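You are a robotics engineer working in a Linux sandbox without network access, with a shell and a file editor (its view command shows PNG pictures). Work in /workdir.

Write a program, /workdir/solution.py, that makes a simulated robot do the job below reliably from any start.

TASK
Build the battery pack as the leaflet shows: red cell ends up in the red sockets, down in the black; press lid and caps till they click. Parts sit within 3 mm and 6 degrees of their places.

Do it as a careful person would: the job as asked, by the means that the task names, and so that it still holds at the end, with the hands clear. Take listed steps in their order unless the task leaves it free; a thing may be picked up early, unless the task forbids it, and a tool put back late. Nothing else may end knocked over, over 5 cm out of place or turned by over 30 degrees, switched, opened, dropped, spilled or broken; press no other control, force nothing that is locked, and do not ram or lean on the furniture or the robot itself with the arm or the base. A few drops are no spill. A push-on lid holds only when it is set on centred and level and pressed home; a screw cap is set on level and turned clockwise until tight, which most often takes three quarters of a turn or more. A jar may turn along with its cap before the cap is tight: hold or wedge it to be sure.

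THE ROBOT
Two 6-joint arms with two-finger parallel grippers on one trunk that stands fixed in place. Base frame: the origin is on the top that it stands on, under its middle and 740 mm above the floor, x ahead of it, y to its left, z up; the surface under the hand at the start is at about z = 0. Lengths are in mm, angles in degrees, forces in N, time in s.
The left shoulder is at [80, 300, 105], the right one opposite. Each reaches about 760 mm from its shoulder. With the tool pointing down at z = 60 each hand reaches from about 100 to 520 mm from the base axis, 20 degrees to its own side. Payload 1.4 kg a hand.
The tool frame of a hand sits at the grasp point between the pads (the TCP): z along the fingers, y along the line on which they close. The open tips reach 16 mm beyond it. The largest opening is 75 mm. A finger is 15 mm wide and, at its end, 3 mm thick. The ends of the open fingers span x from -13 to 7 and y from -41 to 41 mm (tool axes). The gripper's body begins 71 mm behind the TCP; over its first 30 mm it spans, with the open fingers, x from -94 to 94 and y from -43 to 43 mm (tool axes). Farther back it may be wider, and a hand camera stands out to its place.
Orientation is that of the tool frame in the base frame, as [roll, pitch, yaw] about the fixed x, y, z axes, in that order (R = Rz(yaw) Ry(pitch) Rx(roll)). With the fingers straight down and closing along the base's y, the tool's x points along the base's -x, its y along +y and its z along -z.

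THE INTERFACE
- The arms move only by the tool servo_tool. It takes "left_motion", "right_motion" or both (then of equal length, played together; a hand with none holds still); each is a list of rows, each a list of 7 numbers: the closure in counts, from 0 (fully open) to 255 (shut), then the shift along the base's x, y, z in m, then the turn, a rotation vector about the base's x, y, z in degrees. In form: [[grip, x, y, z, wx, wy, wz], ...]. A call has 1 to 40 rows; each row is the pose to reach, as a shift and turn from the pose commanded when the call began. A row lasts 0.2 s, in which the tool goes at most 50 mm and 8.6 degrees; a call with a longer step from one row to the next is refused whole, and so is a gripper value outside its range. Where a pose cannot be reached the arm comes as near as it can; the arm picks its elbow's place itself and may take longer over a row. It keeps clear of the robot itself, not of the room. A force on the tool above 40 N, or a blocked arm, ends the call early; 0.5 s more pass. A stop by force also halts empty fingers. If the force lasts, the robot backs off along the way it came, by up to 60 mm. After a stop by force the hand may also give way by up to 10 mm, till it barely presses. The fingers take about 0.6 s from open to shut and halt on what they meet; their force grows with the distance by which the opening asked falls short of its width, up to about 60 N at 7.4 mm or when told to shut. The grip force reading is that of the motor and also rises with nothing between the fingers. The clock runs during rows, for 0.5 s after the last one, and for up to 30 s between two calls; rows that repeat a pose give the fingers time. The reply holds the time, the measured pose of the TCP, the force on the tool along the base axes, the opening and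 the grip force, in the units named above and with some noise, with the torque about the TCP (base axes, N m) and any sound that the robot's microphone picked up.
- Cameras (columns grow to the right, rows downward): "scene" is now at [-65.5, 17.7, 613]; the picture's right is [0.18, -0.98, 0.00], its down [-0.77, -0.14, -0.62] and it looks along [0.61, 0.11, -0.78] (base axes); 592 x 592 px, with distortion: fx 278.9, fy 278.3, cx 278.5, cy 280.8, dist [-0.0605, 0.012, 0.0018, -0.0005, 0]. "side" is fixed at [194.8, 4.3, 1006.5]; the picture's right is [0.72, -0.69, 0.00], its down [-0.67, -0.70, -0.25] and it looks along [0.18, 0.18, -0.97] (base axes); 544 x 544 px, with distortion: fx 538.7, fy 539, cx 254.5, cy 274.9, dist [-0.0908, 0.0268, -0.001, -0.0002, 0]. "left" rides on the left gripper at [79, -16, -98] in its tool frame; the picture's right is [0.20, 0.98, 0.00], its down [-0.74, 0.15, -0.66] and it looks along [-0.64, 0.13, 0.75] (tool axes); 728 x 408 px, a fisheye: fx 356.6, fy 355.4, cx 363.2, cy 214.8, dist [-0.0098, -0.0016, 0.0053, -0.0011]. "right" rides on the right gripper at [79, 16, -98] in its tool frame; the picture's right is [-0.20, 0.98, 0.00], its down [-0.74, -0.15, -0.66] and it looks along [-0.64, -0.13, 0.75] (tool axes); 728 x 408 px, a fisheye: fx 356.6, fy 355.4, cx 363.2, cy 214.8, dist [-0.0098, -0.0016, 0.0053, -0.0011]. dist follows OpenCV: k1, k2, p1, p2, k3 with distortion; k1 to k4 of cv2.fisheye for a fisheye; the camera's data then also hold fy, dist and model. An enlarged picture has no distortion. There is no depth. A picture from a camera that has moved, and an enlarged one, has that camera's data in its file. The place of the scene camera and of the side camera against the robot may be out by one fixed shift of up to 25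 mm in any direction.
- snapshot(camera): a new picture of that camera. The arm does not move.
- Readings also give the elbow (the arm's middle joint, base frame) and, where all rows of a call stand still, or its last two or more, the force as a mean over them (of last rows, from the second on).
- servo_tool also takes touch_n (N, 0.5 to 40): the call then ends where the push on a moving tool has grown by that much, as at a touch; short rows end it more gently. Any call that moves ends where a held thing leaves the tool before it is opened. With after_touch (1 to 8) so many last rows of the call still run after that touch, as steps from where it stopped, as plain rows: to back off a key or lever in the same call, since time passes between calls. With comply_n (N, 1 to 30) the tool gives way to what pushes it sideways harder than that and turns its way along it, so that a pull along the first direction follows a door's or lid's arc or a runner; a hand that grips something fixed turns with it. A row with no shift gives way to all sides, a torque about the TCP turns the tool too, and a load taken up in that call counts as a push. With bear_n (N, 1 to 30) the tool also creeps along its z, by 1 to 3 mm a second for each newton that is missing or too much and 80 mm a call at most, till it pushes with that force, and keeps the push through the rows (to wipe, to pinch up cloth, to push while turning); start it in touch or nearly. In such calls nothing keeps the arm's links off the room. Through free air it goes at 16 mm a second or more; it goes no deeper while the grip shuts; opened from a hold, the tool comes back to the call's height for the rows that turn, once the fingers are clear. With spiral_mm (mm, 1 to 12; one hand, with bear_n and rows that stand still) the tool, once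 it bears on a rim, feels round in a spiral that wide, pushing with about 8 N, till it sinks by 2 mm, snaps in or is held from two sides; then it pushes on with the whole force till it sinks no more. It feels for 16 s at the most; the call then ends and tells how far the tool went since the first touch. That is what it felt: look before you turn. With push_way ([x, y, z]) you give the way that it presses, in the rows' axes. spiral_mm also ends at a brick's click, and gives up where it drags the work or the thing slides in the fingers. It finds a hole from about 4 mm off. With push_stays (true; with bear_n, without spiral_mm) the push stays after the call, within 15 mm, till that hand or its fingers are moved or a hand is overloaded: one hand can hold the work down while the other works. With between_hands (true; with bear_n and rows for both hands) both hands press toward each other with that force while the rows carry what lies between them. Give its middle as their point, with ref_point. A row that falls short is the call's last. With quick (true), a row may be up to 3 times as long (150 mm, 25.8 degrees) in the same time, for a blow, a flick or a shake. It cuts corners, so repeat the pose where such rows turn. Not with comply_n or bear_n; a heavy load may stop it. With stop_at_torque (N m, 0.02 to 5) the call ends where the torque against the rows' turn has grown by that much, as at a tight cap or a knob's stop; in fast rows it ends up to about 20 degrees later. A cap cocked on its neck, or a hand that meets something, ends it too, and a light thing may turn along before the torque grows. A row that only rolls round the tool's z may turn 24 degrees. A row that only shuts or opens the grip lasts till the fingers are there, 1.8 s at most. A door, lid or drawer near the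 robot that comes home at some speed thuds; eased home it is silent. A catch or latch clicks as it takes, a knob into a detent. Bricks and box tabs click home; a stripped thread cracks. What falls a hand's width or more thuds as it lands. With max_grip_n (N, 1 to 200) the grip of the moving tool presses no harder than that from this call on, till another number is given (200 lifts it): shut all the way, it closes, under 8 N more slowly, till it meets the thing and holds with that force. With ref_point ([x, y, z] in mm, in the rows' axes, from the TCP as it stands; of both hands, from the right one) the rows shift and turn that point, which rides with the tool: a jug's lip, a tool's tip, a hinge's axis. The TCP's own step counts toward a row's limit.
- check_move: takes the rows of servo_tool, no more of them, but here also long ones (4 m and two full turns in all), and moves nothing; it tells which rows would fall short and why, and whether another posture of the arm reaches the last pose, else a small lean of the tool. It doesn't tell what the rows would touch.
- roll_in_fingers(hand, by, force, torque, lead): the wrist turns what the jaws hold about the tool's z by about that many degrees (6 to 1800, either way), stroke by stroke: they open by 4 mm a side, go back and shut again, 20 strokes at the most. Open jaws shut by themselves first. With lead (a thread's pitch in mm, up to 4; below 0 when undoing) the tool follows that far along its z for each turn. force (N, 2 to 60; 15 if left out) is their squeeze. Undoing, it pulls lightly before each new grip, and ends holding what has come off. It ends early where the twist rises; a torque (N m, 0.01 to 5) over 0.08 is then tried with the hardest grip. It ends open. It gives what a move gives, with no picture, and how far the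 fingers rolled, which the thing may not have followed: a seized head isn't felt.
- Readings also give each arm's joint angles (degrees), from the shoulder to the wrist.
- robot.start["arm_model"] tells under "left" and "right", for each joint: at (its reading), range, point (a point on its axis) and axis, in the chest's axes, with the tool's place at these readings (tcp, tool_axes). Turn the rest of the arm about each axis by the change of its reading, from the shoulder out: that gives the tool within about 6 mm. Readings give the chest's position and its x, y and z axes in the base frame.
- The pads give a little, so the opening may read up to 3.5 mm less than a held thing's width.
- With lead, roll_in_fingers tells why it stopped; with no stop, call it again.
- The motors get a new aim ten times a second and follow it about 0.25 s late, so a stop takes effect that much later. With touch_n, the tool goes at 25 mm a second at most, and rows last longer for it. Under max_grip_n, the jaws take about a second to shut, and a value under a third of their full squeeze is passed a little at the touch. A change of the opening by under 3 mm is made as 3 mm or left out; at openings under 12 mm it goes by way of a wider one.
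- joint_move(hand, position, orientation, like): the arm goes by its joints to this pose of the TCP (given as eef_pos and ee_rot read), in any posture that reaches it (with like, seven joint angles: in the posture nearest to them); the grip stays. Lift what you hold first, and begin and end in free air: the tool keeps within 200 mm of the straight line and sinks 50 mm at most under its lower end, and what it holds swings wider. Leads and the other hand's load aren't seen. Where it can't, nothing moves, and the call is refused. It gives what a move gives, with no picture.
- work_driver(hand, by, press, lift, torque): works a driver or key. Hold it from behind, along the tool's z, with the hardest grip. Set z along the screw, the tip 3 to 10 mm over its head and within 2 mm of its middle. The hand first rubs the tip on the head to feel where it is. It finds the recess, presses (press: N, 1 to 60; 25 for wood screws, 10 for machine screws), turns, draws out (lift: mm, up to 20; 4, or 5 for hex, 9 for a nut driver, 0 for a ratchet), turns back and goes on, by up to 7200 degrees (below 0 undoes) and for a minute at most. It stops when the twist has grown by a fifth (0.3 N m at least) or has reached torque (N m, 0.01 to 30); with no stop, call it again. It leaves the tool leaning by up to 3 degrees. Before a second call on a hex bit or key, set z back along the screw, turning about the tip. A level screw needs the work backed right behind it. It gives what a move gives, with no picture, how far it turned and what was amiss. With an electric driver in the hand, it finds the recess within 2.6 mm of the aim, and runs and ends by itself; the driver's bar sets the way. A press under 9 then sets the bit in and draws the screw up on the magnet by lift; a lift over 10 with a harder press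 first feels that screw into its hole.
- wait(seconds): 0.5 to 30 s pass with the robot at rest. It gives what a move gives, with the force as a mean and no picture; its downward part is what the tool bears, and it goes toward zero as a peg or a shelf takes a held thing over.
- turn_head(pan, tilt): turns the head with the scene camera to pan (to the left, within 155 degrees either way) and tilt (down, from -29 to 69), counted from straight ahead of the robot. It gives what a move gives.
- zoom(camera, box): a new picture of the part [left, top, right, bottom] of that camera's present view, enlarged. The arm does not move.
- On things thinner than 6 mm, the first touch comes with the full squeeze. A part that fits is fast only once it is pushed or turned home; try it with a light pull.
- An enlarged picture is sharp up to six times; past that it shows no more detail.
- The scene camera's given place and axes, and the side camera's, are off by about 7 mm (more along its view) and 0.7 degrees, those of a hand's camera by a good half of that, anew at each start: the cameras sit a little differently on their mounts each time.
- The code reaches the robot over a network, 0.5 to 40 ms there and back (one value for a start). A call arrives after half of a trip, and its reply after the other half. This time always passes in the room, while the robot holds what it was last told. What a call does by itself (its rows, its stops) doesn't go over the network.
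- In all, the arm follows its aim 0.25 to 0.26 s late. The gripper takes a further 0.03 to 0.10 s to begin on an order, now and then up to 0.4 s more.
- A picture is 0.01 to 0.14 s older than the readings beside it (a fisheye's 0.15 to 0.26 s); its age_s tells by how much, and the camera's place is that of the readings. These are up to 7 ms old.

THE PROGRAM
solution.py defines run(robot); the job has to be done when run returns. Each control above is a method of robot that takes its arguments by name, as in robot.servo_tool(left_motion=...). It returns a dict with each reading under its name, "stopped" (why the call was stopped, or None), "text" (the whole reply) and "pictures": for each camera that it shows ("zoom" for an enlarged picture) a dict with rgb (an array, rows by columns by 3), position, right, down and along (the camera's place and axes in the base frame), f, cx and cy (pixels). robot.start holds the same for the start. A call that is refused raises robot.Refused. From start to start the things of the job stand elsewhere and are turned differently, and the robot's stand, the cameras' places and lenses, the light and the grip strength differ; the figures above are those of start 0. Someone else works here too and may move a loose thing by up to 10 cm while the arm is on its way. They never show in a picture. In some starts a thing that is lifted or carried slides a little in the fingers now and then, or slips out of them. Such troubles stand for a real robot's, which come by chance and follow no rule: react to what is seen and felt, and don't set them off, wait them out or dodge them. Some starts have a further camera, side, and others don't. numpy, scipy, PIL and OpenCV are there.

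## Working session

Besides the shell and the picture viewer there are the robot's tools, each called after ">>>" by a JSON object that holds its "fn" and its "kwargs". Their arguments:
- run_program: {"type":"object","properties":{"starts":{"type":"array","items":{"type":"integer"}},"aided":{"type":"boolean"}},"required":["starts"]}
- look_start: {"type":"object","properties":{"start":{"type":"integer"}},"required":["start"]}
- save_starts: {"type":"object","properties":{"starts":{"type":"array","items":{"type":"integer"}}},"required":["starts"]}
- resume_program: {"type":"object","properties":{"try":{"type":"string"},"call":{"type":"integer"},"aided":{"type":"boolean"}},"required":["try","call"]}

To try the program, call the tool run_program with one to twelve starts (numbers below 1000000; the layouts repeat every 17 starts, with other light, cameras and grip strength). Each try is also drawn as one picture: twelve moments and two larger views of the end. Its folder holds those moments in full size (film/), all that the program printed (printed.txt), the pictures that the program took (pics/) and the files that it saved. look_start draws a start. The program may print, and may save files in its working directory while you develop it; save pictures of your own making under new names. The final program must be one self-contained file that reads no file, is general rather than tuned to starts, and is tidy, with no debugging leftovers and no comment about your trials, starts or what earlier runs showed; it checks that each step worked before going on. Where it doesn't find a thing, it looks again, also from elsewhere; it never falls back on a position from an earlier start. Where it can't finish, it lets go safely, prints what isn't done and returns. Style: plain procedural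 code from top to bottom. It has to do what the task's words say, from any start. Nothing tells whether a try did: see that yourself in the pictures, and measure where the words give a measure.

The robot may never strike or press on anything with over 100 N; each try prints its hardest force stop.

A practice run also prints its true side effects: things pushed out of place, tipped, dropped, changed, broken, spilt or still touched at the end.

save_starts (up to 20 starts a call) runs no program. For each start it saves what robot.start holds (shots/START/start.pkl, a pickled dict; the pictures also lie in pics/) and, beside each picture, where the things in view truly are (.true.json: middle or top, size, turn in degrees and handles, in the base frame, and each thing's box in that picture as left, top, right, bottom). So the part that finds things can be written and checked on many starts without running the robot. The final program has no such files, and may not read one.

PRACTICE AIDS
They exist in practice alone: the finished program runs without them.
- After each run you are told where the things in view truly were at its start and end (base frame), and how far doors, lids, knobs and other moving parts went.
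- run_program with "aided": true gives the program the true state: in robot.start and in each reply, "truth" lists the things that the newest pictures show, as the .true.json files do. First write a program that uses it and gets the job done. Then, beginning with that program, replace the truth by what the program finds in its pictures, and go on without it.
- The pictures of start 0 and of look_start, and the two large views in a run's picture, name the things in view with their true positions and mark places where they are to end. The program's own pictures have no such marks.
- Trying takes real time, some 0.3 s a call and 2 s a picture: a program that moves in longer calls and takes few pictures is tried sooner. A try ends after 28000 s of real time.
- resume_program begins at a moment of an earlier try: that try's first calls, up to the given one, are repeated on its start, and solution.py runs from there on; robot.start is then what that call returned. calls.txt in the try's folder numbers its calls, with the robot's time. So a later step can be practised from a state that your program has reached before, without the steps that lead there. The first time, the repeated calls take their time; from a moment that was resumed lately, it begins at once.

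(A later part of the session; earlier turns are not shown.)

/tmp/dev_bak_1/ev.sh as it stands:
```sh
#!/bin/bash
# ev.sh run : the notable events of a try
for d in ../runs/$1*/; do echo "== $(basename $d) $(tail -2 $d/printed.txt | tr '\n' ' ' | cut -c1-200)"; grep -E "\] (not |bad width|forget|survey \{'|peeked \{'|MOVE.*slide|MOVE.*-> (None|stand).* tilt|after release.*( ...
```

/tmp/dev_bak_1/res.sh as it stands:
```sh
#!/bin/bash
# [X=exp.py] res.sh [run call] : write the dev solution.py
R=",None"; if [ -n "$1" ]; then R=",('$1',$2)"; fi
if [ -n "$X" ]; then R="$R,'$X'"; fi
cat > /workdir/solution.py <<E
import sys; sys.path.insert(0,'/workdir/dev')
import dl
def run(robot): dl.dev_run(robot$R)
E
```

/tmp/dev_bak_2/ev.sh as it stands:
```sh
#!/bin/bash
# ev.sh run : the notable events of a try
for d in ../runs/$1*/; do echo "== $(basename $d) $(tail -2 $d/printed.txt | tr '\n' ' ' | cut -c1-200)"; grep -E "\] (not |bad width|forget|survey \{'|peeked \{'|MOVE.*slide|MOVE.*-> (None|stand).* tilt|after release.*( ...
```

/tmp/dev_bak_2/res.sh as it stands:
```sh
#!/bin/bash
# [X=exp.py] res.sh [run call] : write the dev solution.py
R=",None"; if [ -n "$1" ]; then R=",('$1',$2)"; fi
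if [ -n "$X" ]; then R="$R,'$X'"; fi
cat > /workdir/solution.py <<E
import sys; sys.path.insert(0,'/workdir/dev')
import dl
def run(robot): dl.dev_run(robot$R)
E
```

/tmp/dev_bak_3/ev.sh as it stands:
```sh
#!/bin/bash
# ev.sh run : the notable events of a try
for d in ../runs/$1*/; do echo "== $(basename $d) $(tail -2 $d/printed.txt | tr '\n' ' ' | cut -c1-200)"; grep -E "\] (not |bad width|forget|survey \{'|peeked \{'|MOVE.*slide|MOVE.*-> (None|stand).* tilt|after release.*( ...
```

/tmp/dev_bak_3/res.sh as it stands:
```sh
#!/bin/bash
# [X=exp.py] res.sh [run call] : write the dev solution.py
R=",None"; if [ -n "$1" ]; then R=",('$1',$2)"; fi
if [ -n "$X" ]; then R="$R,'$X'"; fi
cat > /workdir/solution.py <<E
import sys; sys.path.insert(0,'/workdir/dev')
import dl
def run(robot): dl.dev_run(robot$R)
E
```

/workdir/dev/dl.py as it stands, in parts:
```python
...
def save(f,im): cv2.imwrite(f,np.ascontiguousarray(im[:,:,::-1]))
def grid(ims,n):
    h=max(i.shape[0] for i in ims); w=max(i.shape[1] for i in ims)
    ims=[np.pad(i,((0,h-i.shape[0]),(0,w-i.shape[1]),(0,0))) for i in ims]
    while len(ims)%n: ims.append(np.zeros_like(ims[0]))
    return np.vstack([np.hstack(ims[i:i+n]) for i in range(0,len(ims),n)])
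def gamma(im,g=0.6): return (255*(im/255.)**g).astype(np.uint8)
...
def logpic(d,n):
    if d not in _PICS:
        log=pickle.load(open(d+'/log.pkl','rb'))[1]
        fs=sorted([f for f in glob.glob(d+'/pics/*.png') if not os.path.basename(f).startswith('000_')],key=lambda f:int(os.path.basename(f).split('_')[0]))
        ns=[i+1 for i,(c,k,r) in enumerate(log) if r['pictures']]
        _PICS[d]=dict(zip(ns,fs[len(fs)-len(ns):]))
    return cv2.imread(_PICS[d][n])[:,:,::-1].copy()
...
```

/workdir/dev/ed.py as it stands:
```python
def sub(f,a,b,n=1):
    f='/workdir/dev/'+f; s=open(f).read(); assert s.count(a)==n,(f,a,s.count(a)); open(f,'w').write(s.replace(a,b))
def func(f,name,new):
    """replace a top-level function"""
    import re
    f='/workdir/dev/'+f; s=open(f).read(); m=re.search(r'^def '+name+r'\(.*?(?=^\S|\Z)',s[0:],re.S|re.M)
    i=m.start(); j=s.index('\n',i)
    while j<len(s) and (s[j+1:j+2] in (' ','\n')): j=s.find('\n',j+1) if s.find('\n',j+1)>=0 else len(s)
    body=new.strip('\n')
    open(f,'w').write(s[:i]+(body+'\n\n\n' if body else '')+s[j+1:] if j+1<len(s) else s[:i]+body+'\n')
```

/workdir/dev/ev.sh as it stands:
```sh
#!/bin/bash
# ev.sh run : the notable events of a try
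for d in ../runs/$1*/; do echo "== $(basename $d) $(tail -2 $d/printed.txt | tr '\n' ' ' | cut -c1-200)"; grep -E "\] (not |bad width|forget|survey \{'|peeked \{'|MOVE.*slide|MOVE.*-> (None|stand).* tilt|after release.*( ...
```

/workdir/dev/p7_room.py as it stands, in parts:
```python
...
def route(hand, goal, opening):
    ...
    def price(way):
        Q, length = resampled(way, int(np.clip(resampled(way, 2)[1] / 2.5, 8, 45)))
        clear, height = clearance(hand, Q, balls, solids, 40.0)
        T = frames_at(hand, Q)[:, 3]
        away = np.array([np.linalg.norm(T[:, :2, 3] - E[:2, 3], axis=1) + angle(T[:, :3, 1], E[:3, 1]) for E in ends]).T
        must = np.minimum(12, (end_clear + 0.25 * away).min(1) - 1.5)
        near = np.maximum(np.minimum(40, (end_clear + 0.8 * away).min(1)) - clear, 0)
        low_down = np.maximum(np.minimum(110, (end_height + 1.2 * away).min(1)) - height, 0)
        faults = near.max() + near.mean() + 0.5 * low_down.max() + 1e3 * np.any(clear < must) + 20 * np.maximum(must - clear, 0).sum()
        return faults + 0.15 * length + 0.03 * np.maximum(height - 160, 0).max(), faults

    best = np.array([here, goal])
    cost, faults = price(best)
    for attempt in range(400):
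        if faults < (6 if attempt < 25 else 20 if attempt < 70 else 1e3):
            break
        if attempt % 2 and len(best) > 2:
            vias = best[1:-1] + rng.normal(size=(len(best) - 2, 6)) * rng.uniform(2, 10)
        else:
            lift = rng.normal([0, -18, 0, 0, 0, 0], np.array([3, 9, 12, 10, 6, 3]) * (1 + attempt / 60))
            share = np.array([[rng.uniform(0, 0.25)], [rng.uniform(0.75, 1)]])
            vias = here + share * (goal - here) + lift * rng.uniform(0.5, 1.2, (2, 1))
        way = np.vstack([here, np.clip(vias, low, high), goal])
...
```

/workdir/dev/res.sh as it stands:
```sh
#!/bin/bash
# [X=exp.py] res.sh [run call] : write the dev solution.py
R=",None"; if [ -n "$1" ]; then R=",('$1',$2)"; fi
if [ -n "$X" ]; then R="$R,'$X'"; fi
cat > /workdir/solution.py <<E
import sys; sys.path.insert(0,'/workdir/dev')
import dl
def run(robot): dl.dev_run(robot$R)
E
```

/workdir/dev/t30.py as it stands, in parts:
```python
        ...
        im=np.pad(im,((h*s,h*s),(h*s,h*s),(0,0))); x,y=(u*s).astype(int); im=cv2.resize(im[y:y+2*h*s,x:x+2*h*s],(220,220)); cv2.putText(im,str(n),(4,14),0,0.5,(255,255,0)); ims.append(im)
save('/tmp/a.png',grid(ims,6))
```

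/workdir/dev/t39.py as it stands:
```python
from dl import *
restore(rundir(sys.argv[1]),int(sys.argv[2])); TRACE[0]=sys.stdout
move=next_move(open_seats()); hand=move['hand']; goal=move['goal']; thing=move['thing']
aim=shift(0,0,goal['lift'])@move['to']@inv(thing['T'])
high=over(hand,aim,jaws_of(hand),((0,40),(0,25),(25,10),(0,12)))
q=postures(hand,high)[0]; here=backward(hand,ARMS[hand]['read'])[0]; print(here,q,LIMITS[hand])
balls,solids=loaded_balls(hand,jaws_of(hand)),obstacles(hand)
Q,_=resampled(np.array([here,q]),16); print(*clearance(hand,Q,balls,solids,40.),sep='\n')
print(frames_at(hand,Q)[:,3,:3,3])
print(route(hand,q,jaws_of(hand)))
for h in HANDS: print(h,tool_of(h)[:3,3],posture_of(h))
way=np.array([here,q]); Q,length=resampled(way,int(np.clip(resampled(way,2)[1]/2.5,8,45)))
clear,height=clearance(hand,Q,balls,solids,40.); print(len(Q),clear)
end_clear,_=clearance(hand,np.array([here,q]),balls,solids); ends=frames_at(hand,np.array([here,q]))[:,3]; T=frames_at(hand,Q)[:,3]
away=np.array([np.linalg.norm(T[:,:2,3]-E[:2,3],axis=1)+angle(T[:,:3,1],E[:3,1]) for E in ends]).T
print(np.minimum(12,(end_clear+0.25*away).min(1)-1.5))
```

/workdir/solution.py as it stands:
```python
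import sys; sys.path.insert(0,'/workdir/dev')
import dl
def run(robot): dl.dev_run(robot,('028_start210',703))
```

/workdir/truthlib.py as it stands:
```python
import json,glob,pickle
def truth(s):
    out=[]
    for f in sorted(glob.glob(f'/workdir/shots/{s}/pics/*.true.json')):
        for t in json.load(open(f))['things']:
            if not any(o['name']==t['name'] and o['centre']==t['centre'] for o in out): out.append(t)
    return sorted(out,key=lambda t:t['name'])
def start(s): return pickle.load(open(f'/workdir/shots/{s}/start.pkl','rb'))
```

```bash
cd /workdir/dev; export OMP_NUM_THREADS=1; python - <<'E'
from ed import *
sub('p7_room.py','''        faults = near.max() + near.mean() + 0.5 * low_down.max() + 1e3 * np.any(clear < must) + 20 * np.maximum(must - clear, 0).sum()
''','''        faults = near.max() + near.mean() + 0.5 * low_down.max() + 20 * np.maximum(must - clear, 0).sum()
        faults += 300 * np.any(clear < must) + 1e3 * np.any(clear < np.minimum(must, 7))
''')
sub('p7_room.py','''20 if attempt < 70 else 1e3):''','''20 if attempt < 70 else 300):''')
E
python t39.py 028_start206 514 | grep -A4 route; python build.py; awk 'length>130' /workdir/solution.py | wc -l; cat build.py; cat p0_base.py | head -40
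```

```text
[0] route left attempts 399 faults 368 ends [11.07 25.23]
[[-62.88  48.81  53.28  67.81 -24.85 -67.23]
 [-45.9   29.2   62.72  68.57   6.85 -55.4 ]
 [ -4.39  -6.13 102.44  60.8   27.66  38.46]
 [  0.75  -9.46 110.34  61.18  24.52  44.26]]
2525 lines; over 130: 15
15
# builds /workdir/solution.py from the parts
import glob,re,ast,sys
HEAD='''"""Builds the battery pack: cells, bridges, board, lid and caps, in the leaflet's order.

The parts are found by fitting their shapes to the pictures. A Kalman filter keeps their poses together with the errors
of the arms and cameras. Each move is planned from what is then believed, lined up by eye, finished by touch and checked.
"""
'''
src=HEAD+'\n'+'\n\n\n'.join(open(f).read().strip('\n') for f in sorted(glob.glob('/workdir/dev/p[0-9A-Z]_*.py')))+'\n'
src=''.join(l for l in src.splitlines(True) if not re.match(r'\s*trace\(',l))
src=re.sub(r'\n{4,}','\n\n\n',src)
assert 'trace' not in src.replace('np.trace','')
tree=ast.parse(src)
loads={n.id for n in ast.walk(tree) if isinstance(n,ast.Name) and isinstance(n.ctx,ast.Load)}
for n in tree.body:
    names=[n.name] if isinstance(n,ast.FunctionDef) else [x.id for t in getattr(n,'targets',[]) for x in ast.walk(t) if isinstance(x,ast.Name)]
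    for x in names:
        if x not in loads and x!='run': print('unused',x)
    if isinstance(n,ast.FunctionDef):
        st={x.id for x in ast.walk(n) if isinstance(x,ast.Name) and isinstance(x.ctx,ast.Store)}|{a.arg for a in n.args.args}
        ld={x.id for x in ast.walk(n) if isinstance(x,ast.Name) and isinstance(x.ctx,ast.Load)}
        if st-ld-{'_'}: print('unused in',n.name,st-ld-{'_'})
out=sys.argv[1] if len(sys.argv)>1 else '/workdir/solution.py'
open(out,'w').write(src); L=src.split('\n'); print(len(L),'lines; over 130:',sum(len(l)>130 for l in L))
import numpy as np
import cv2
from scipy.spatial import ConvexHull
from scipy.spatial.transform import Rotation

EX, EY, EZ = np.eye(3)


# ---------------------------------------------------------------- poses (4 x 4, mm)

def unit(v):
    v = np.asarray(v, float)
    return v / np.maximum(np.linalg.norm(v, axis=-1, keepdims=True), 1e-12)


def pose(R=None, p=(0, 0, 0)):
    T = np.eye(4)
    if R is not None:
        T[:3, :3] = R
    T[:3, 3] = p
    return T


def shift(x, y, z):
    return pose(None, (x, y, z))


def turn(axis, degrees):
    return pose(Rotation.from_rotvec(unit(axis) * np.radians(degrees)).as_matrix())


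def flat(x, y, yaw, z=0.0):
    return shift(x, y, z) @ turn(EZ, yaw)


def inv(T):
    return np.linalg.inv(T)


def apply(T, points):
```

```bash
cd /workdir/dev; cp /workdir/solution.py built_032.py; ./res.sh; cat /workdir/solution.py
```

```text
import sys; sys.path.insert(0,'/workdir/dev')
import dl
def run(robot): dl.dev_run(robot,None)
```

>>> {"fn": "run_program", "kwargs": {"starts": [300,301,302,303,304,305,306,307,308,309,310,312], "aided": true}}

```text
start 300: the program ran to its end; ended at 1368 s after 799 calls; force stops 0; side effects: none; picture: runs/032_start300/film.png
truly, at the start (base frame, mm): cell holder middle [387.0, -267.0, 48.0], turned -46.0 degrees; pack cell middle [192.0, -382.0, 33.0], turned -9.0 degrees; pack cell middle [466.0, -226.0, 33.0], turned 140.0 degrees; pack cell middle [178.0, -204.0, 33.0], turned -1.0 degrees; pack cell middle [264.0, 13.0, 33.0], turned -69.0 degrees; pack cell middle [185.0, 8.0, 38.0], turned -55.0 degrees; pack cell middle [173.0, -45.0, 38.0], turned -55.0 degrees; pack cell middle [194.0, -74.0, 38.0], turned -55.0 degrees; pack cell middle [248.0, -80.0, 38.0], turned -55.0 degrees; contact bridge middle [560.0, -631.0, 12.0], turned -166.0 degrees; contact bridge middle [517.0, -391.0, 12.0], turned 103.0 degrees; contact bridge middle [452.0, -481.0, 12.0], turned -159.0 degrees; contact bridge middle [704.0, -480.0, 12.0], turned -88.0 degrees; balancer board middle [638.0, -376.0, 7.0], turned -65.0 degrees; pack lid middle [261.0, -320.0, 5.0], turned -45.0 degrees; red terminal cap middle [480.0, -164.0, 9.0], turned 36.0 degrees
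truly, at the end (base frame, mm): cell holder middle [387.0, -267.0, 48.0], turned -46.0 degrees; pack cell middle [362.0, -267.0, 40.0], turned 16.0 degrees; pack cell middle [385.0, -292.0, 40.0], turned 93.0 degrees; pack cell middle [338.0, -243.0, 40.0], turned -47.0 degrees; pack cell middle [409.0, -316.0, 40.0], turned -164.0 degrees; pack cell middle [411.0, -267.0, 40.0], turned -165.0 degrees; pack cell middle [388.0, -242.0, 40.0], turned 165.0 degrees; pack cell middle [364.0, -218.0, 40.0], turned -164.0 degrees; pack cell middle [435.0, -291.0, 40.0], turned 106.0 degrees; contact bridge middle [375.0, -254.0, 75.0], turned -46.0 degrees; contact bridge middle [399.0, -279.0, 75.0], turned 134.0 degrees; contact bridge middle [422.0, -303.0, 75.0], turned -46.0 degrees; contact bridge middle [351.0, -230.0, 75.0], turned -46.0 degrees; balancer board middle [463.0, -345.0, 35.0], turned -46.0 degrees; pack lid middle [387.0, -267.0, 92.0], turned -46.0 degrees; red terminal cap middle [299.0, -203.0, 36.0], turned 44.0 degrees
The pack is built.
calls 799 real 1933 clock 1368.0

start 301: the program ran to its end; ended at 1665 s after 902 calls; force stops 0; side effects: none; picture: runs/032_start301/film.png
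truly, at the start (base frame, mm): cell holder middle [380.0, 38.0, 48.0], turned 0.0 degrees; pack cell middle [300.0, -147.0, 33.0], turned -124.0 degrees; pack cell middle [171.0, -49.0, 33.0], turned -156.0 degrees; pack cell middle [382.0, 192.0, 33.0], turned 84.0 degrees; pack cell middle [312.0, -92.0, 33.0], turned -180.0 degrees; pack cell middle [85.0, 98.0, 38.0], turned 23.0 degrees; pack cell middle [134.0, 75.0, 38.0], turned 23.0 degrees; pack cell middle [167.0, 89.0, 38.0], turned 23.0 degrees; pack cell middle [184.0, 140.0, 38.0], turned 23.0 degrees; contact bridge middle [762.0, 102.0, 12.0], turned -45.0 degrees; contact bridge middle [628.0, -45.0, 12.0], turned -161.0 degrees; contact bridge middle [442.0, 153.0, 12.0], turned -48.0 degrees; contact bridge middle [500.0, -177.0, 12.0], turned -64.0 degrees; balancer board middle [689.0, 183.0, 7.0], turned -14.0 degrees; pack lid middle [443.0, -70.0, 5.0], turned -7.0 degrees; red terminal cap middle [625.0, 67.0, 9.0], turned 162.0 degrees
truly, at the end (base frame, mm): cell holder middle [380.0, 38.0, 48.0], turned 0.0 degrees; pack cell middle [329.0, 20.0, 40.0], turned -138.0 degrees; pack cell middle [397.0, 20.0, 40.0], turned -83.0 degrees; pack cell middle [431.0, 20.0, 40.0], turned 101.0 degrees; pack cell middle [363.0, 20.0, 40.0], turned 151.0 degrees; pack cell middle [431.0, 56.0, 40.0], turned 60.0 degrees; pack cell middle [329.0, 56.0, 40.0], turned 89.0 degrees; pack cell middle [363.0, 56.0, 40.0], turned 30.0 degrees; pack cell middle [397.0, 56.0, 40.0], turned 75.0 degrees; contact bridge middle [329.0, 38.0, 75.0], turned 0.0 degrees; contact bridge middle [363.0, 38.0, 75.0], turned -180.0 degrees; contact bridge middle [431.0, 38.0, 75.0], turned 0.0 degrees; contact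 bridge middle [397.0, 38.0, 75.0], turned 0.0 degrees; balancer board middle [489.0, 38.0, 35.0], turned 0.0 degrees; pack lid middle [380.0, 38.0, 92.0], turned 0.0 degrees; red terminal cap middle [273.0, 20.0, 36.0], turned 104.0 degrees
The pack is built.
calls 902 real 2333 clock 1665.1

start 302: the program ran to its end; ended at 1492 s after 862 calls; force stops 0; side effects: none; picture: runs/032_start302/film.png
truly, at the start (base frame, mm): cell holder middle [361.0, -234.0, 48.0], turned -44.0 degrees; pack cell middle [254.0, -111.0, 33.0], turned 8.0 degrees; pack cell middle [267.0, -254.0, 33.0], turned 74.0 degrees; pack cell middle [165.0, -95.0, 33.0], turned 10.0 degrees; pack cell middle [217.0, -56.0, 33.0], turned -3.0 degrees; pack cell middle [250.0, 54.0, 38.0], turned -41.0 degrees; pack cell middle [251.0, 0.0, 38.0], turned -41.0 degrees; pack cell middle [278.0, -23.0, 38.0], turned -41.0 degrees; pack cell middle [331.0, -17.0, 38.0], turned -41.0 degrees; contact bridge middle [530.0, -225.0, 12.0], turned 90.0 degrees; contact bridge middle [437.0, -478.0, 12.0], turned -77.0 degrees; contact bridge middle [710.0, -332.0, 12.0], turned 173.0 degrees; contact bridge middle [635.0, -624.0, 12.0], turned -40.0 degrees; balancer board middle [435.0, -116.0, 7.0], turned 57.0 degrees; pack lid middle [243.0, -365.0, 5.0], turned -76.0 degrees; red terminal cap middle [657.0, -539.0, 9.0], turned 21.0 degrees
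truly, at the end (base frame, mm): cell holder middle [361.0, -234.0, 48.0], turned -44.0 degrees; pack cell middle [362.0, -259.0, 40.0], turned -83.0 degrees; pack cell middle [312.0, -211.0, 40.0], turned 12.0 degrees; pack cell middle [337.0, -235.0, 40.0], turned -98.0 degrees; pack cell middle [386.0, -282.0, 40.0], turned -96.0 degrees; pack cell middle [337.0, -185.0, 40.0], turned -140.0 degrees; pack cell middle [387.0, -233.0, 40.0], turned -154.0 degrees; pack cell middle [411.0, -256.0, 40.0], turned 118.0 degrees; pack cell middle [362.0, -209.0, 40.0], turned -130.0 degrees; contact bridge middle [374.0, -245.0, 75.0], turned 137.0 degrees; contact bridge middle [398.0, -269.0, 75.0], turned -44.0 degrees; contact bridge middle [325.0, -198.0, 75.0], turned 136.0 degrees; contact bridge middle [349.0, -222.0, 75.0], turned -44.0 degrees; balancer board middle [440.0, -309.0, 35.0], turned -44.0 degrees; pack lid middle [361.0, -234.0, 92.0], turned -44.0 degrees; red terminal cap middle [272.0, -173.0, 36.0], turned 64.0 degrees
The cell slipped in the right hand.
The pack is built.
calls 862 real 2044 clock 1492.3

start 303: the program ran to its end; ended at 1345 s after 792 calls; force stops 0; side effects: none; picture: runs/032_start303/film.png
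truly, at the start (base frame, mm): cell holder middle [388.0, 194.0, 48.0], turned -137.0 degrees; pack cell middle [515.0, 171.0, 33.0], turned -2.0 degrees; pack cell middle [544.0, 442.0, 33.0], turned -26.0 degrees; pack cell middle [452.0, 91.0, 33.0], turned -167.0 degrees; pack cell middle [464.0, 459.0, 33.0], turned -179.0 degrees; pack cell middle [694.0, 356.0, 38.0], turned -122.0 degrees; pack cell middle [641.0, 346.0, 38.0], turned -122.0 degrees; pack cell middle [622.0, 315.0, 38.0], turned -122.0 degrees; pack cell middle [637.0, 264.0, 38.0], turned -122.0 degrees; contact bridge middle [230.0, -9.0, 12.0], turned -3.0 degrees; contact bridge middle [326.0, -112.0, 12.0], turned -81.0 degrees; contact bridge middle [143.0, 169.0, 12.0], turned -135.0 degrees; contact bridge middle [109.0, -83.0, 12.0], turned 10.0 degrees; balancer board middle [390.0, 27.0, 7.0], turned -73.0 degrees; pack lid middle [251.0, 406.0, 5.0], turned 30.0 degrees; red terminal cap middle [415.0, 114.0, 9.0], turned -84.0 degrees
truly, at the end (base frame, mm): cell holder middle [388.0, 194.0, 48.0], turned -137.0 degrees; pack cell middle [363.0, 196.0, 40.0], turned 35.0 degrees; pack cell middle [338.0, 173.0, 40.0], turned -83.0 degrees; pack cell middle [388.0, 219.0, 40.0], turned -92.0 degrees; pack cell middle [413.0, 242.0, 40.0], turned -168.0 degrees; pack cell middle [363.0, 146.0, 40.0], turned 176.0 degrees; pack cell middle [387.0, 169.0, 40.0], turned -81.0 degrees; pack cell middle [438.0, 216.0, 40.0], turned -78.0 degrees; pack cell middle [413.0, 192.0, 40.0], turned -103.0 degrees; contact bridge middle [400.0, 206.0, 75.0], turned 43.0 degrees; contact bridge middle [375.0, 183.0, 75.0], turned -138.0 degrees; contact bridge middle [351.0, 160.0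, 75.0], turned -137.0 degrees; contact bridge middle [425.0, 229.0, 75.0], turned 43.0 degrees; balancer board middle [309.0, 121.0, 35.0], turned 43.0 degrees; pack lid middle [388.0, 194.0, 92.0], turned 43.0 degrees; red terminal cap middle [454.0, 280.0, 36.0], turned 14.0 degrees
The pack is built.
calls 792 real 1863 clock 1344.6

start 304: the program ran to its end; ended at 1300 s after 753 calls; force stops 0; side effects: none; picture: runs/032_start304/film.png
truly, at the start (base frame, mm): cell holder middle [279.0, 345.0, 48.0], turned 146.0 degrees; pack cell middle [417.0, 384.0, 33.0], turned 179.0 degrees; pack cell middle [495.0, 500.0, 33.0], turned -35.0 degrees; pack cell middle [452.0, 283.0, 33.0], turned 150.0 degrees; pack cell middle [247.0, 194.0, 33.0], turned -176.0 degrees; pack cell middle [626.0, 431.0, 38.0], turned -141.0 degrees; pack cell middle [573.0, 440.0, 38.0], turned -141.0 degrees; pack cell middle [545.0, 417.0, 38.0], turned -141.0 degrees; pack cell middle [542.0, 363.0, 38.0], turned -141.0 degrees; contact bridge middle [155.0, 235.0, 12.0], turned 10.0 degrees; contact bridge middle [168.0, -52.0, 12.0], turned 108.0 degrees; contact bridge middle [351.0, 95.0, 12.0], turned 20.0 degrees; contact bridge middle [131.0, 31.0, 12.0], turned -95.0 degrees; balancer board middle [418.0, 161.0, 7.0], turned 38.0 degrees; pack lid middle [354.0, 559.0, 5.0], turned -147.0 degrees; red terminal cap middle [360.0, 203.0, 9.0], turned -118.0 degrees
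truly, at the end (base frame, mm): cell holder middle [279.0, 345.0, 48.0], turned 146.0 degrees; pack cell middle [303.0, 350.0, 40.0], turned -136.0 degrees; pack cell middle [247.0, 389.0, 40.0], turned -70.0 degrees; pack cell middle [275.0, 369.0, 40.0], turned 117.0 degrees; pack cell middle [332.0, 331.0, 40.0], turned -49.0 degrees; pack cell middle [227.0, 359.0, 40.0], turned -104.0 degrees; pack cell middle [255.0, 340.0, 40.0], turned 177.0 degrees; pack cell middle [283.0, 321.0, 40.0], turned 166.0 degrees; pack cell middle [311.0, 301.0, 40.0], turned -164.0 degrees; contact bridge middle [237.0, 374.0, 75.0], turned -35.0 degrees; contact bridge middle [265.0, 354.0, 75.0], turned -34.0 degrees; contact bridge middle [321.0, 316.0, 75.0], turned 145.0 degrees; contact bridge middle [293.0, 335.0, 75.0], turned -35.0 degrees; balancer board middle [189.0, 406.0, 35.0], turned -34.0 degrees; pack lid middle [279.0, 345.0, 92.0], turned 146.0 degrees; red terminal cap middle [378.0, 299.0, 36.0], turned 2.0 degrees
The pack is built.
calls 753 real 1795 clock 1300.2

start 305: the program ran to its end; ended at 1487 s after 847 calls; force stops 0; side effects: none; picture: runs/032_start305/film.png
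truly, at the start (base frame, mm): cell holder middle [354.0, 244.0, 48.0], turned -129.0 degrees; pack cell middle [668.0, 263.0, 33.0], turned 137.0 degrees; pack cell middle [492.0, 401.0, 33.0], turned 54.0 degrees; pack cell middle [514.0, 567.0, 33.0], turned -37.0 degrees; pack cell middle [487.0, 330.0, 33.0], turned 86.0 degrees; pack cell middle [630.0, 423.0, 38.0], turned -139.0 degrees; pack cell middle [577.0, 429.0, 38.0], turned -139.0 degrees; pack cell middle [550.0, 406.0, 38.0], turned -139.0 degrees; pack cell middle [549.0, 352.0, 38.0], turned -139.0 degrees; contact bridge middle [105.0, -90.0, 12.0], turned -117.0 degrees; contact bridge middle [432.0, 53.0, 12.0], turned 51.0 degrees; contact bridge middle [484.0, 139.0, 12.0], turned -51.0 degrees; contact bridge middle [246.0, 39.0, 12.0], turned -55.0 degrees; balancer board middle [524.0, 262.0, 7.0], turned 44.0 degrees; pack lid middle [337.0, 423.0, 5.0], turned -151.0 degrees; red terminal cap middle [193.0, 58.0, 9.0], turned -28.0 degrees
truly, at the end (base frame, mm): cell holder middle [354.0, 244.0, 48.0], turned -129.0 degrees; pack cell middle [308.0, 216.0, 40.0], turned 104.0 degrees; pack cell middle [351.0, 268.0, 40.0], turned 81.0 degrees; pack cell middle [329.0, 242.0, 40.0], turned -35.0 degrees; pack cell middle [373.0, 295.0, 40.0], turned 120.0 degrees; pack cell middle [336.0, 193.0, 40.0], turned 148.0 degrees; pack cell middle [357.0, 219.0, 40.0], turned -124.0 degrees; pack cell middle [379.0, 246.0, 40.0], turned -125.0 degrees; pack cell middle [401.0, 272.0, 40.0], turned -74.0 degrees; contact bridge middle [343.0, 231.0, 75.0], turned -129.0 degrees; contact bridge middle [387.0, 283.0, 75.0], turned 51.0 degrees; contact bridge middle [322.0, 204.0,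 75.0], turned -129.0 degrees; contact bridge middle [365.0, 257.0, 75.0], turned 51.0 degrees; balancer board middle [285.0, 160.0, 35.0], turned 51.0 degrees; pack lid middle [354.0, 244.0, 92.0], turned -129.0 degrees; red terminal cap middle [408.0, 338.0, 36.0], turned 37.0 degrees
The black cap slipped in the right hand.
The pack is built.
calls 847 real 2075 clock 1486.7

start 306: the program ran to its end; ended at 1282 s after 743 calls; force stops 0; side effects: none; picture: runs/032_start306/film.png
truly, at the start (base frame, mm): cell holder middle [369.0, 173.0, 48.0], turned 117.0 degrees; pack cell middle [728.0, 426.0, 33.0], turned -130.0 degrees; pack cell middle [453.0, 355.0, 33.0], turned 53.0 degrees; pack cell middle [428.0, 298.0, 33.0], turned -42.0 degrees; pack cell middle [482.0, 311.0, 33.0], turned 83.0 degrees; pack cell middle [592.0, 271.0, 38.0], turned -131.0 degrees; pack cell middle [538.0, 271.0, 38.0], turned -131.0 degrees; pack cell middle [514.0, 244.0, 38.0], turned -131.0 degrees; pack cell middle [521.0, 190.0, 38.0], turned -131.0 degrees; contact bridge middle [341.0, -115.0, 12.0], turned -4.0 degrees; contact bridge middle [158.0, 232.0, 12.0], turned 112.0 degrees; contact bridge middle [186.0, 118.0, 12.0], turned -44.0 degrees; contact bridge middle [143.0, -64.0, 12.0], turned 130.0 degrees; balancer board middle [226.0, 307.0, 7.0], turned 99.0 degrees; pack lid middle [371.0, 442.0, 5.0], turned 72.0 degrees; red terminal cap middle [201.0, -35.0, 9.0], turned -48.0 degrees
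truly, at the end (base frame, mm): cell holder middle [369.0, 173.0, 48.0], turned 117.0 degrees; pack cell middle [363.0, 226.0, 40.0], turned 117.0 degrees; pack cell middle [393.0, 166.0, 40.0], turned -24.0 degrees; pack cell middle [408.0, 135.0, 40.0], turned -65.0 degrees; pack cell middle [378.0, 196.0, 40.0], turned 19.0 degrees; pack cell middle [330.0, 210.0, 40.0], turned -107.0 degrees; pack cell middle [345.0, 180.0, 40.0], turned 163.0 degrees; pack cell middle [361.0, 150.0, 40.0], turned 134.0 degrees; pack cell middle [376.0, 119.0, 40.0], turned -155.0 degrees; contact bridge middle [347.0, 218.0, 75.0], turned 116.0 degrees; contact bridge middle [362.0, 188.0, 75.0], turned 116.0 degrees; contact bridge middle [377.0, 158.0, 75.0], turned 116.0 degrees; contact bridge middle [392.0, 127.0, 75.0], turned -63.0 degrees; balancer board middle [321.0, 268.0, 35.0], turned -63.0 degrees; pack lid middle [369.0, 173.0, 92.0], turned -63.0 degrees; red terminal cap middle [433.0, 85.0, 36.0], turned 162.0 degrees
The pack is built.
calls 743 real 1798 clock 1282.4

start 307: the program ran to its end; ended at 1502 s after 825 calls; force stops 0; side effects: none; picture: runs/032_start307/film.png
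truly, at the start (base frame, mm): cell holder middle [372.0, 58.0, 48.0], turned -30.0 degrees; pack cell middle [216.0, 44.0, 33.0], turned -14.0 degrees; pack cell middle [524.0, 312.0, 33.0], turned 179.0 degrees; pack cell middle [253.0, 267.0, 33.0], turned 33.0 degrees; pack cell middle [202.0, 235.0, 33.0], turned 160.0 degrees; pack cell middle [398.0, 324.0, 38.0], turned -90.0 degrees; pack cell middle [358.0, 288.0, 38.0], turned -90.0 degrees; pack cell middle [358.0, 252.0, 38.0], turned -90.0 degrees; pack cell middle [398.0, 216.0, 38.0], turned -90.0 degrees; contact bridge middle [320.0, -130.0, 12.0], turned 83.0 degrees; contact bridge middle [569.0, -258.0, 12.0], turned 72.0 degrees; contact bridge middle [180.0, -180.0, 12.0], turned 143.0 degrees; contact bridge middle [586.0, -357.0, 12.0], turned 148.0 degrees; balancer board middle [287.0, -381.0, 7.0], turned 10.0 degrees; pack lid middle [113.0, 54.0, 5.0], turned -97.0 degrees; red terminal cap middle [391.0, -340.0, 9.0], turned 97.0 degrees
truly, at the end (base frame, mm): cell holder middle [373.0, 58.0, 48.0], turned -30.0 degrees; pack cell middle [407.0, 17.0, 40.0], turned 29.0 degrees; pack cell middle [349.0, 51.0, 40.0], turned 147.0 degrees; pack cell middle [378.0, 34.0, 40.0], turned -12.0 degrees; pack cell middle [319.0, 68.0, 40.0], turned 126.0 degrees; pack cell middle [367.0, 82.0, 40.0], turned -118.0 degrees; pack cell middle [396.0, 65.0, 40.0], turned -162.0 degrees; pack cell middle [337.0, 99.0, 40.0], turned -118.0 degrees; pack cell middle [426.0, 48.0, 40.0], turned -120.0 degrees; contact bridge middle [417.0, 32.0, 75.0], turned 150.0 degrees; contact bridge middle [387.0, 50.0, 75.0], turned 150.0 degrees; contact bridge middle [358.0, 66.0, 75.0], turned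 150.0 degrees; contact bridge middle [328.0, 84.0, 75.0], turned 150.0 degrees; balancer board middle [466.0, 4.0, 35.0], turned 150.0 degrees; pack lid middle [373.0, 58.0, 92.0], turned -30.0 degrees; red terminal cap middle [271.0, 96.0, 36.0], turned 105.0 degrees
The pack is built.
calls 825 real 1987 clock 1501.8

start 308: the program ran to its end; ended at 1395 s after 795 calls; force stops 0; side effects: none; picture: runs/032_start308/film.png
truly, at the start (base frame, mm): cell holder middle [357.0, 261.0, 48.0], turned 41.0 degrees; pack cell middle [687.0, 512.0, 33.0], turned -96.0 degrees; pack cell middle [511.0, 342.0, 33.0], turned -5.0 degrees; pack cell middle [421.0, 450.0, 33.0], turned 39.0 degrees; pack cell middle [341.0, 445.0, 33.0], turned 5.0 degrees; pack cell middle [763.0, 368.0, 38.0], turned -137.0 degrees; pack cell middle [709.0, 372.0, 38.0], turned -137.0 degrees; pack cell middle [683.0, 348.0, 38.0], turned -137.0 degrees; pack cell middle [684.0, 294.0, 38.0], turned -137.0 degrees; contact bridge middle [614.0, 212.0, 12.0], turned -65.0 degrees; contact bridge middle [383.0, 162.0, 12.0], turned -38.0 degrees; contact bridge middle [316.0, -134.0, 12.0], turned 95.0 degrees; contact bridge middle [208.0, 102.0, 12.0], turned 22.0 degrees; balancer board middle [494.0, 165.0, 7.0], turned -52.0 degrees; pack lid middle [231.0, 336.0, 5.0], turned 32.0 degrees; red terminal cap middle [249.0, -61.0, 9.0], turned 76.0 degrees
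truly, at the end (base frame, mm): cell holder middle [357.0, 261.0, 48.0], turned 41.0 degrees; pack cell middle [330.0, 214.0, 40.0], turned 175.0 degrees; pack cell middle [356.0, 236.0, 40.0], turned 31.0 degrees; pack cell middle [382.0, 258.0, 40.0], turned 61.0 degrees; pack cell middle [408.0, 280.0, 40.0], turned 122.0 degrees; pack cell middle [307.0, 241.0, 40.0], turned -130.0 degrees; pack cell middle [333.0, 263.0, 40.0], turned 159.0 degrees; pack cell middle [358.0, 285.0, 40.0], turned -96.0 degrees; pack cell middle [384.0, 308.0, 40.0], turned -164.0 degrees; contact bridge middle [319.0, 228.0, 75.0], turned -140.0 degrees; contact bridge middle [370.0, 272.0, 75.0], turned -140.0 degrees; contact bridge middle [345.0, 249.0, 75.0], turned 40.0 degrees; contact bridge middle [396.0, 294.0, 75.0], turned 40.0 degrees; balancer board middle [439.0, 331.0, 35.0], turned 41.0 degrees; pack lid middle [357.0, 261.0, 92.0], turned 41.0 degrees; red terminal cap middle [288.0, 178.0, 36.0], turned 130.0 degrees
The pack is built.
calls 795 real 1936 clock 1395.0

start 309: the program ran to its end; ended at 1314 s after 744 calls; force stops 0; side effects: none; picture: runs/032_start309/film.png
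truly, at the start (base frame, mm): cell holder middle [385.0, 186.0, 48.0], turned -136.0 degrees; pack cell middle [405.0, 324.0, 33.0], turned -53.0 degrees; pack cell middle [620.0, 501.0, 33.0], turned 8.0 degrees; pack cell middle [512.0, 113.0, 33.0], turned 64.0 degrees; pack cell middle [523.0, 449.0, 33.0], turned -93.0 degrees; pack cell middle [672.0, 330.0, 38.0], turned -165.0 degrees; pack cell middle [626.0, 359.0, 38.0], turned -165.0 degrees; pack cell middle [592.0, 349.0, 38.0], turned -165.0 degrees; pack cell middle [567.0, 301.0, 38.0], turned -165.0 degrees; contact bridge middle [253.0, -45.0, 12.0], turned 132.0 degrees; contact bridge middle [118.0, 85.0, 12.0], turned -126.0 degrees; contact bridge middle [290.0, -170.0, 12.0], turned -139.0 degrees; contact bridge middle [129.0, -129.0, 12.0], turned -100.0 degrees; balancer board middle [446.0, 84.0, 7.0], turned -95.0 degrees; pack lid middle [271.0, 213.0, 5.0], turned 40.0 degrees; red terminal cap middle [270.0, 353.0, 9.0], turned -148.0 degrees
truly, at the end (base frame, mm): cell holder middle [385.0, 186.0, 48.0], turned -136.0 degrees; pack cell middle [410.0, 234.0, 40.0], turned -37.0 degrees; pack cell middle [336.0, 163.0, 40.0], turned -65.0 degrees; pack cell middle [385.0, 210.0, 40.0], turned 44.0 degrees; pack cell middle [361.0, 187.0, 40.0], turned -89.0 degrees; pack cell middle [360.0, 137.0, 40.0], turned 137.0 degrees; pack cell middle [385.0, 160.0, 40.0], turned 180.0 degrees; pack cell middle [410.0, 185.0, 40.0], turned -147.0 degrees; pack cell middle [434.0, 208.0, 40.0], turned -124.0 degrees; contact bridge middle [397.0, 197.0, 75.0], turned -136.0 degrees; contact bridge middle [422.0, 221.0, 75.0], turned -137.0 degrees; contact bridge middle [348.0,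 150.0, 75.0], turned -137.0 degrees; contact bridge middle [373.0, 174.0, 75.0], turned -136.0 degrees; balancer board middle [307.0, 111.0, 35.0], turned 44.0 degrees; pack lid middle [385.0, 186.0, 92.0], turned 44.0 degrees; red terminal cap middle [450.0, 273.0, 36.0], turned 14.0 degrees
The pack is built.
calls 744 real 1858 clock 1313.5

start 310: the program ran to its end; ended at 1463 s after 805 calls; force stops 0; side effects: none; picture: runs/032_start310/film.png
truly, at the start (base frame, mm): cell holder middle [410.0, 221.0, 48.0], turned 89.0 degrees; pack cell middle [512.0, 356.0, 33.0], turned 83.0 degrees; pack cell middle [197.0, 575.0, 33.0], turned 67.0 degrees; pack cell middle [403.0, 593.0, 33.0], turned 1.0 degrees; pack cell middle [294.0, 533.0, 33.0], turned 109.0 degrees; pack cell middle [367.0, 514.0, 38.0], turned -84.0 degrees; pack cell middle [331.0, 474.0, 38.0], turned -84.0 degrees; pack cell middle [335.0, 438.0, 38.0], turned -84.0 degrees; pack cell middle [379.0, 406.0, 38.0], turned -84.0 degrees; contact bridge middle [240.0, -143.0, 12.0], turned -155.0 degrees; contact bridge middle [309.0, 141.0, 12.0], turned -42.0 degrees; contact bridge middle [524.0, 127.0, 12.0], turned 151.0 degrees; contact bridge middle [212.0, 32.0, 12.0], turned -37.0 degrees; balancer board middle [227.0, 138.0, 9.0], turned 70.0 degrees; pack lid middle [197.0, 255.0, 5.0], turned -70.0 degrees; red terminal cap middle [518.0, 37.0, 9.0], turned 116.0 degrees
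truly, at the end (base frame, mm): cell holder middle [411.0, 221.0, 48.0], turned 89.0 degrees; pack cell middle [429.0, 272.0, 40.0], turned 21.0 degrees; pack cell middle [428.0, 169.0, 40.0], turned 51.0 degrees; pack cell middle [429.0, 238.0, 40.0], turned -41.0 degrees; pack cell middle [429.0, 203.0, 40.0], turned 60.0 degrees; pack cell middle [393.0, 272.0, 40.0], turned 146.0 degrees; pack cell middle [392.0, 170.0, 40.0], turned -135.0 degrees; pack cell middle [392.0, 204.0, 40.0], turned 176.0 degrees; pack cell middle [393.0, 238.0, 40.0], turned -45.0 degrees; contact bridge middle [411.0, 237.0, 75.0], turned -91.0 degrees; contact bridge middle [410.0, 204.0, 75.0], turned -91.0 degrees; contact bridge middle [411.0, 272.0, 75.0], turned 89.0 degrees; contact bridge middle [410.0, 169.0, 75.0], turned 89.0 degrees; balancer board middle [412.0, 329.0, 35.0], turned 89.0 degrees; pack lid middle [411.0, 221.0, 92.0], turned 89.0 degrees; red terminal cap middle [427.0, 114.0, 36.0], turned 135.0 degrees
The pack is built.
calls 805 real 2034 clock 1462.9

start 312: the program ran to its end; ended at 1705 s after 886 calls; force stops 0; side effects: none; picture: runs/032_start312/film.png
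truly, at the start (base frame, mm): cell holder middle [356.0, 30.0, 48.0], turned 6.0 degrees; pack cell middle [96.0, -146.0, 33.0], turned -139.0 degrees; pack cell middle [366.0, 129.0, 33.0], turned -123.0 degrees; pack cell middle [128.0, 25.0, 33.0], turned -127.0 degrees; pack cell middle [54.0, -69.0, 33.0], turned 107.0 degrees; pack cell middle [69.0, 145.0, 38.0], turned 4.0 degrees; pack cell middle [107.0, 107.0, 38.0], turned 4.0 degrees; pack cell middle [143.0, 109.0, 38.0], turned 4.0 degrees; pack cell middle [177.0, 151.0, 38.0], turned 4.0 degrees; contact bridge middle [417.0, 197.0, 12.0], turned 61.0 degrees; contact bridge middle [643.0, 114.0, 12.0], turned 176.0 degrees; contact bridge middle [691.0, 184.0, 12.0], turned -91.0 degrees; contact bridge middle [685.0, -45.0, 12.0], turned -36.0 degrees; balancer board middle [370.0, -122.0, 7.0], turned -58.0 degrees; pack lid middle [380.0, -62.0, 5.0], turned 0.0 degrees; red terminal cap middle [625.0, 11.0, 9.0], turned 23.0 degrees
truly, at the end (base frame, mm): cell holder middle [356.0, 30.0, 48.0], turned 6.0 degrees; pack cell middle [307.0, 6.0, 40.0], turned -179.0 degrees; pack cell middle [341.0, 10.0, 40.0], turned -58.0 degrees; pack cell middle [409.0, 17.0, 40.0], turned -165.0 degrees; pack cell middle [374.0, 13.0, 40.0], turned 38.0 degrees; pack cell middle [303.0, 42.0, 40.0], turned -69.0 degrees; pack cell middle [337.0, 46.0, 40.0], turned -54.0 degrees; pack cell middle [371.0, 49.0, 40.0], turned 22.0 degrees; pack cell middle [405.0, 53.0, 40.0], turned 20.0 degrees; contact bridge middle [406.0, 35.0, 75.0], turned 6.0 degrees; contact bridge middle [372.0, 31.0, 75.0], turned -174.0 degrees; contact bridge middle [305.0, 24.0, 75.0], turned -174.0 degrees; contact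 bridge middle [339.0, 28.0, 75.0], turned 6.0 degrees; balancer board middle [463.0, 41.0, 35.0], turned 6.0 degrees; pack lid middle [356.0, 30.0, 92.0], turned 6.0 degrees; red terminal cap middle [251.0, 0.0, 36.0], turned -98.0 degrees
The pack is built.
calls 886 real 2492 clock 1704.9
```

```bash
cd /workdir/dev; for s in 300 301 302 303 304 305 306 307 308 309 310 312; do ./ev.sh 032_start$s 110 | uniq -f1 -c | grep -v "pressing\|-> None"; done | cut -c1-130; ls ../runs/032_start303 ../runs/032_start303/film; ls /workdir /workdir/dev/*.png 2>/dev/null | head -60
```

```text
      1 == 032_start300 The pack is built. calls 799 real 1933 clock 1368.0 
      1 [473] NSW board True False 0 0
      1 [508] MOVE right board None [323 -56 6] -> stand [560 -310 5] tilt 30 60
      2 [712] after release red_cap None 0
      2 [773] after release black_cap None 0
      1 == 032_start301 The pack is built. calls 902 real 2333 clock 1665.1 
      1 [417] MOVE left bridge 3 None [778 103 0.] slide [-63 -63 0.] tilt 66
      1 [443] forget bridge 3 [777 103 0]
      1 [444] MOVE left bridge 3 None [723 51 0] slide [-80. -138 0.] tilt 52
      1 [472] forget bridge 3 [723 51 0]
      1 [543] MOVE left board None [216 17 6] -> stand [585 134 5] tilt 25 65
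      1 [585] NSW board True True 1 1
      1 [679] MOVE left red_cap None [641 69 8] slide [-51 -30. 0.] tilt 38
      1 [696] forget red_cap [641 69 8]
      1 [788] MOVE left black_cap None [619 209 8] slide [-160. 0. 0.] tilt 30
      1 [806] forget black_cap [619 209 8]
      1 == 032_start302 The pack is built. calls 862 real 2044 clock 1492.3 
      1 [74] forget cell 5 [256 -1 66]
      1 [514] MOVE right board None [285 -594 7.] -> stand [570 -319 5] tilt 30 60
      1 [639] MOVE right red_cap None [657 -551 8] slide [-138 80. 0.] tilt 45
      1 [657] forget red_cap [657 -551 8]
      2 [747] after release red_cap None 0
      1 == 032_start303 The pack is built. calls 792 real 1863 clock 1344.6 
      1 == 032_start304 The pack is built. calls 753 real 1795 clock 1300.2 
      1 [19] survey {'lid': 1}
      1 == 032_start305 The pack is built. calls 847 real 2075 clock 1486.7 
      1 [32] forget black_cap [43 3. 9]
      1 [366] forget bridge 4 [246 40 0]
      1 [366] NSW bridge 4 True True inf 0
      1 [536] MOVE left lid None [333 425 10] slide [-17 30 0.] tilt 10
      1 [550] forget lid [333 425 10.]
      1 [551] MOVE left lid None [322 446 10] slide [-17 30 0.] tilt 10
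      1 [564] forget lid [322 446 10]
      1 [736] not ready high black_cap
      1 [738] forget black_cap [214 35 112]
      1 [744] not travelled black_cap
      2 [819] after release black_cap None 0
      1 == 032_start306 The pack is built. calls 743 real 1798 clock 1282.4 
      1 [723] after release black_cap None 0
      1 == 032_start307 The pack is built. calls 825 real 1987 clock 1501.8 
      1 [105] forget cell 2 [367 295 37]
      1 [105] NSW cell 2 True False inf 0
      1 [112] forget cell 7 [369 259 37]
      1 [492] MOVE right board None [351 -477 7] -> stand [434 -169 5] tilt 41 50
      1 == 032_start308 The pack is built. calls 795 real 1936 clock 1395.0 
      3 [418] not ready high bridge 4
      1 [546] MOVE right board None [128 -42 6] -> stand [406 72 5] tilt 30 60
      1 == 032_start309 The pack is built. calls 744 real 1858 clock 1313.5 
      2 [717] after release black_cap None 0
      1 == 032_start310 The pack is built. calls 805 real 2034 clock 1462.9 
      1 [24] survey {'cell': 1}
      1 [42] forget cell 7 [297 536 32]
      1 [366] forget bridge 2 [316 144 0]
      1 [366] NSW bridge 2 True False inf 0
      1 [506] MOVE right board None [143 48. 6] -> stand [442 35 5] tilt 30 60
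      1 == 032_start312 The pack is built. calls 886 real 2492 clock 1704.9 
      1 [410] forget bridge 3 [707 170 0]
      1 [410] NSW bridge 3 True False inf 0
      1 [410] MOVE right bridge 4 None [697 -57 0] slide [-138 -80. 0.] tilt 45
      1 [440] forget bridge 4 [697 -57 0]
      1 [475] MOVE left bridge 3 None [752 112 0] slide [-60. 0. 0.] tilt 60
      1 [495] forget bridge 3 [752 112 0]
      1 [566] MOVE right board None [371 -98 7] -> stand [589 129 5] tilt 25 65
      1 [614] NSW board True True 1 1
      1 [710] MOVE right red_cap None [643 6 8] slide [-49 -49 0.] tilt 60
      1 [727] forget red_cap [643 6 8]
      1 [728] MOVE right red_cap None [619 -26 9] slide [-138 -80. 0.] tilt 45
      1 [746] forget red_cap [619 -26 8]
../runs/032_start303:
calls.txt
film
film.png
log.pkl
pics
printed.txt
solution.py
trace.txt

../runs/032_start303/film:
00_0s.png
01_32s.png
02_96s.png
03_139s.png
04_220s.png
05_307s.png
06_480s.png
07_664s.png
08_819s.png
09_958s.png
10_1186s.png
11_1345s.png
/workdir:
__pycache__
dev
pics
runs
shots
solution.py
solution_built_v1.py
start0
truthlib.py
```

View /workdir/runs/032_start303/film.png

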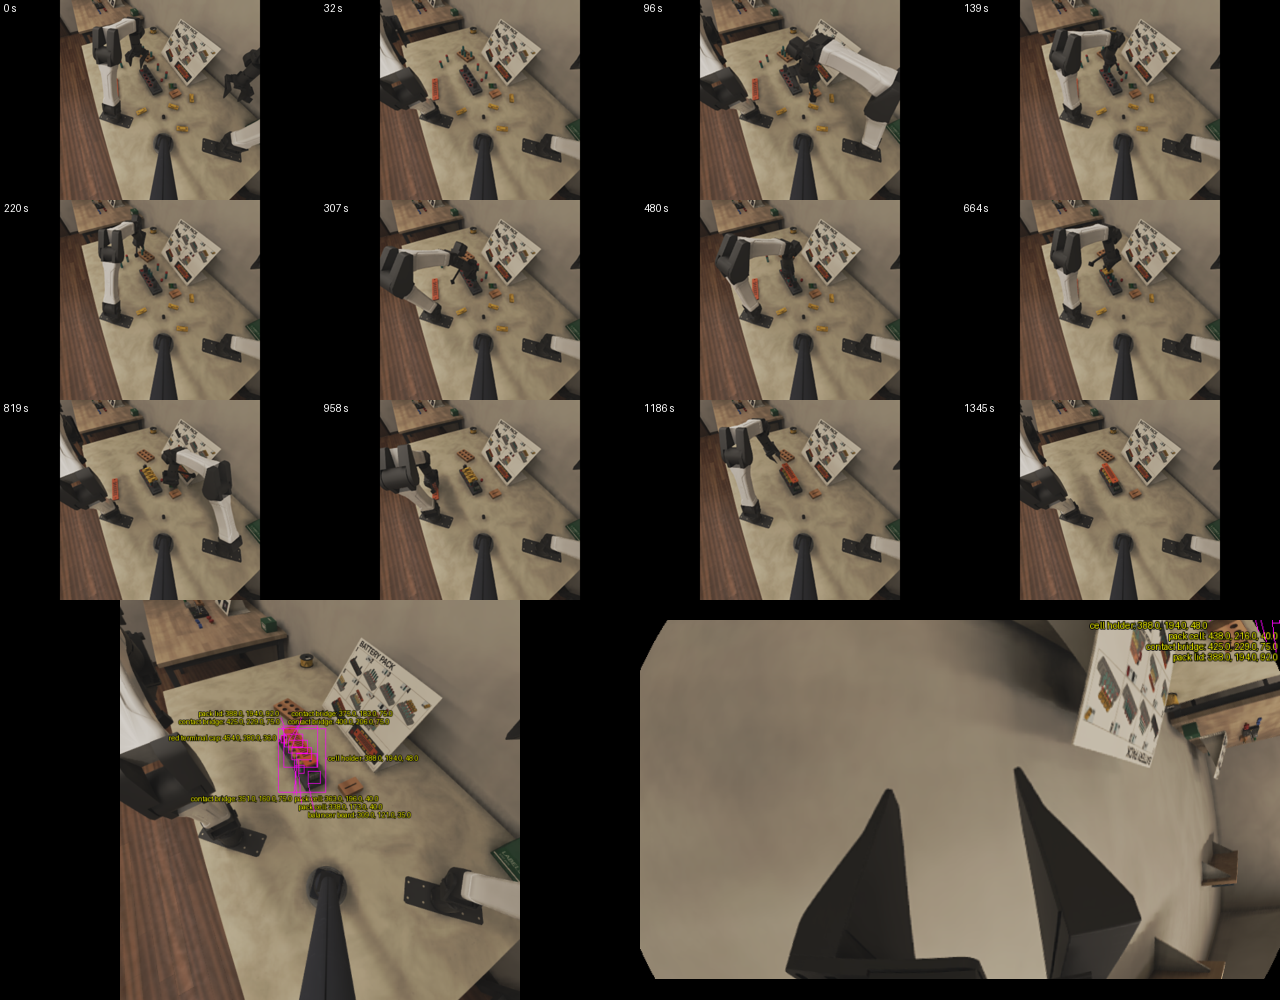

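```bash
cd /workdir/dev; export OMP_NUM_THREADS=1; cat > t40.py <<'E'
# t40.py run : last picture of each try
from dl import *
ims=[]
for d in sorted(glob.glob('/workdir/runs/'+sys.argv[1]+'*')):
    fs=sorted(glob.glob(d+'/pics/*zoom.png') or glob.glob(d+'/pics/*.png'),key=lambda f:int(os.path.basename(f).split('_')[0]))
    im=cv2.resize(gamma(cv2.imread(fs[-1])[:,:,::-1],0.7),(400,400),interpolation=cv2.INTER_AREA); cv2.putText(im,d.split('start')[1],(4,16),0,0.6,(255,255,0)); ims.append(im)
save('/tmp/a.png',grid(ims,4))
E
python t40.py 032_; ls ../runs/032_start303/pics | tail -4; ls /workdir/pics | head; ls /workdir/dev | grep -v "\.py$" | head -30
```

```text
846_zoom.json
846_zoom.png
849_left.json
849_left.png
__pycache__
cal17.pkl
data
ev.sh
res.sh
tr.sh
```

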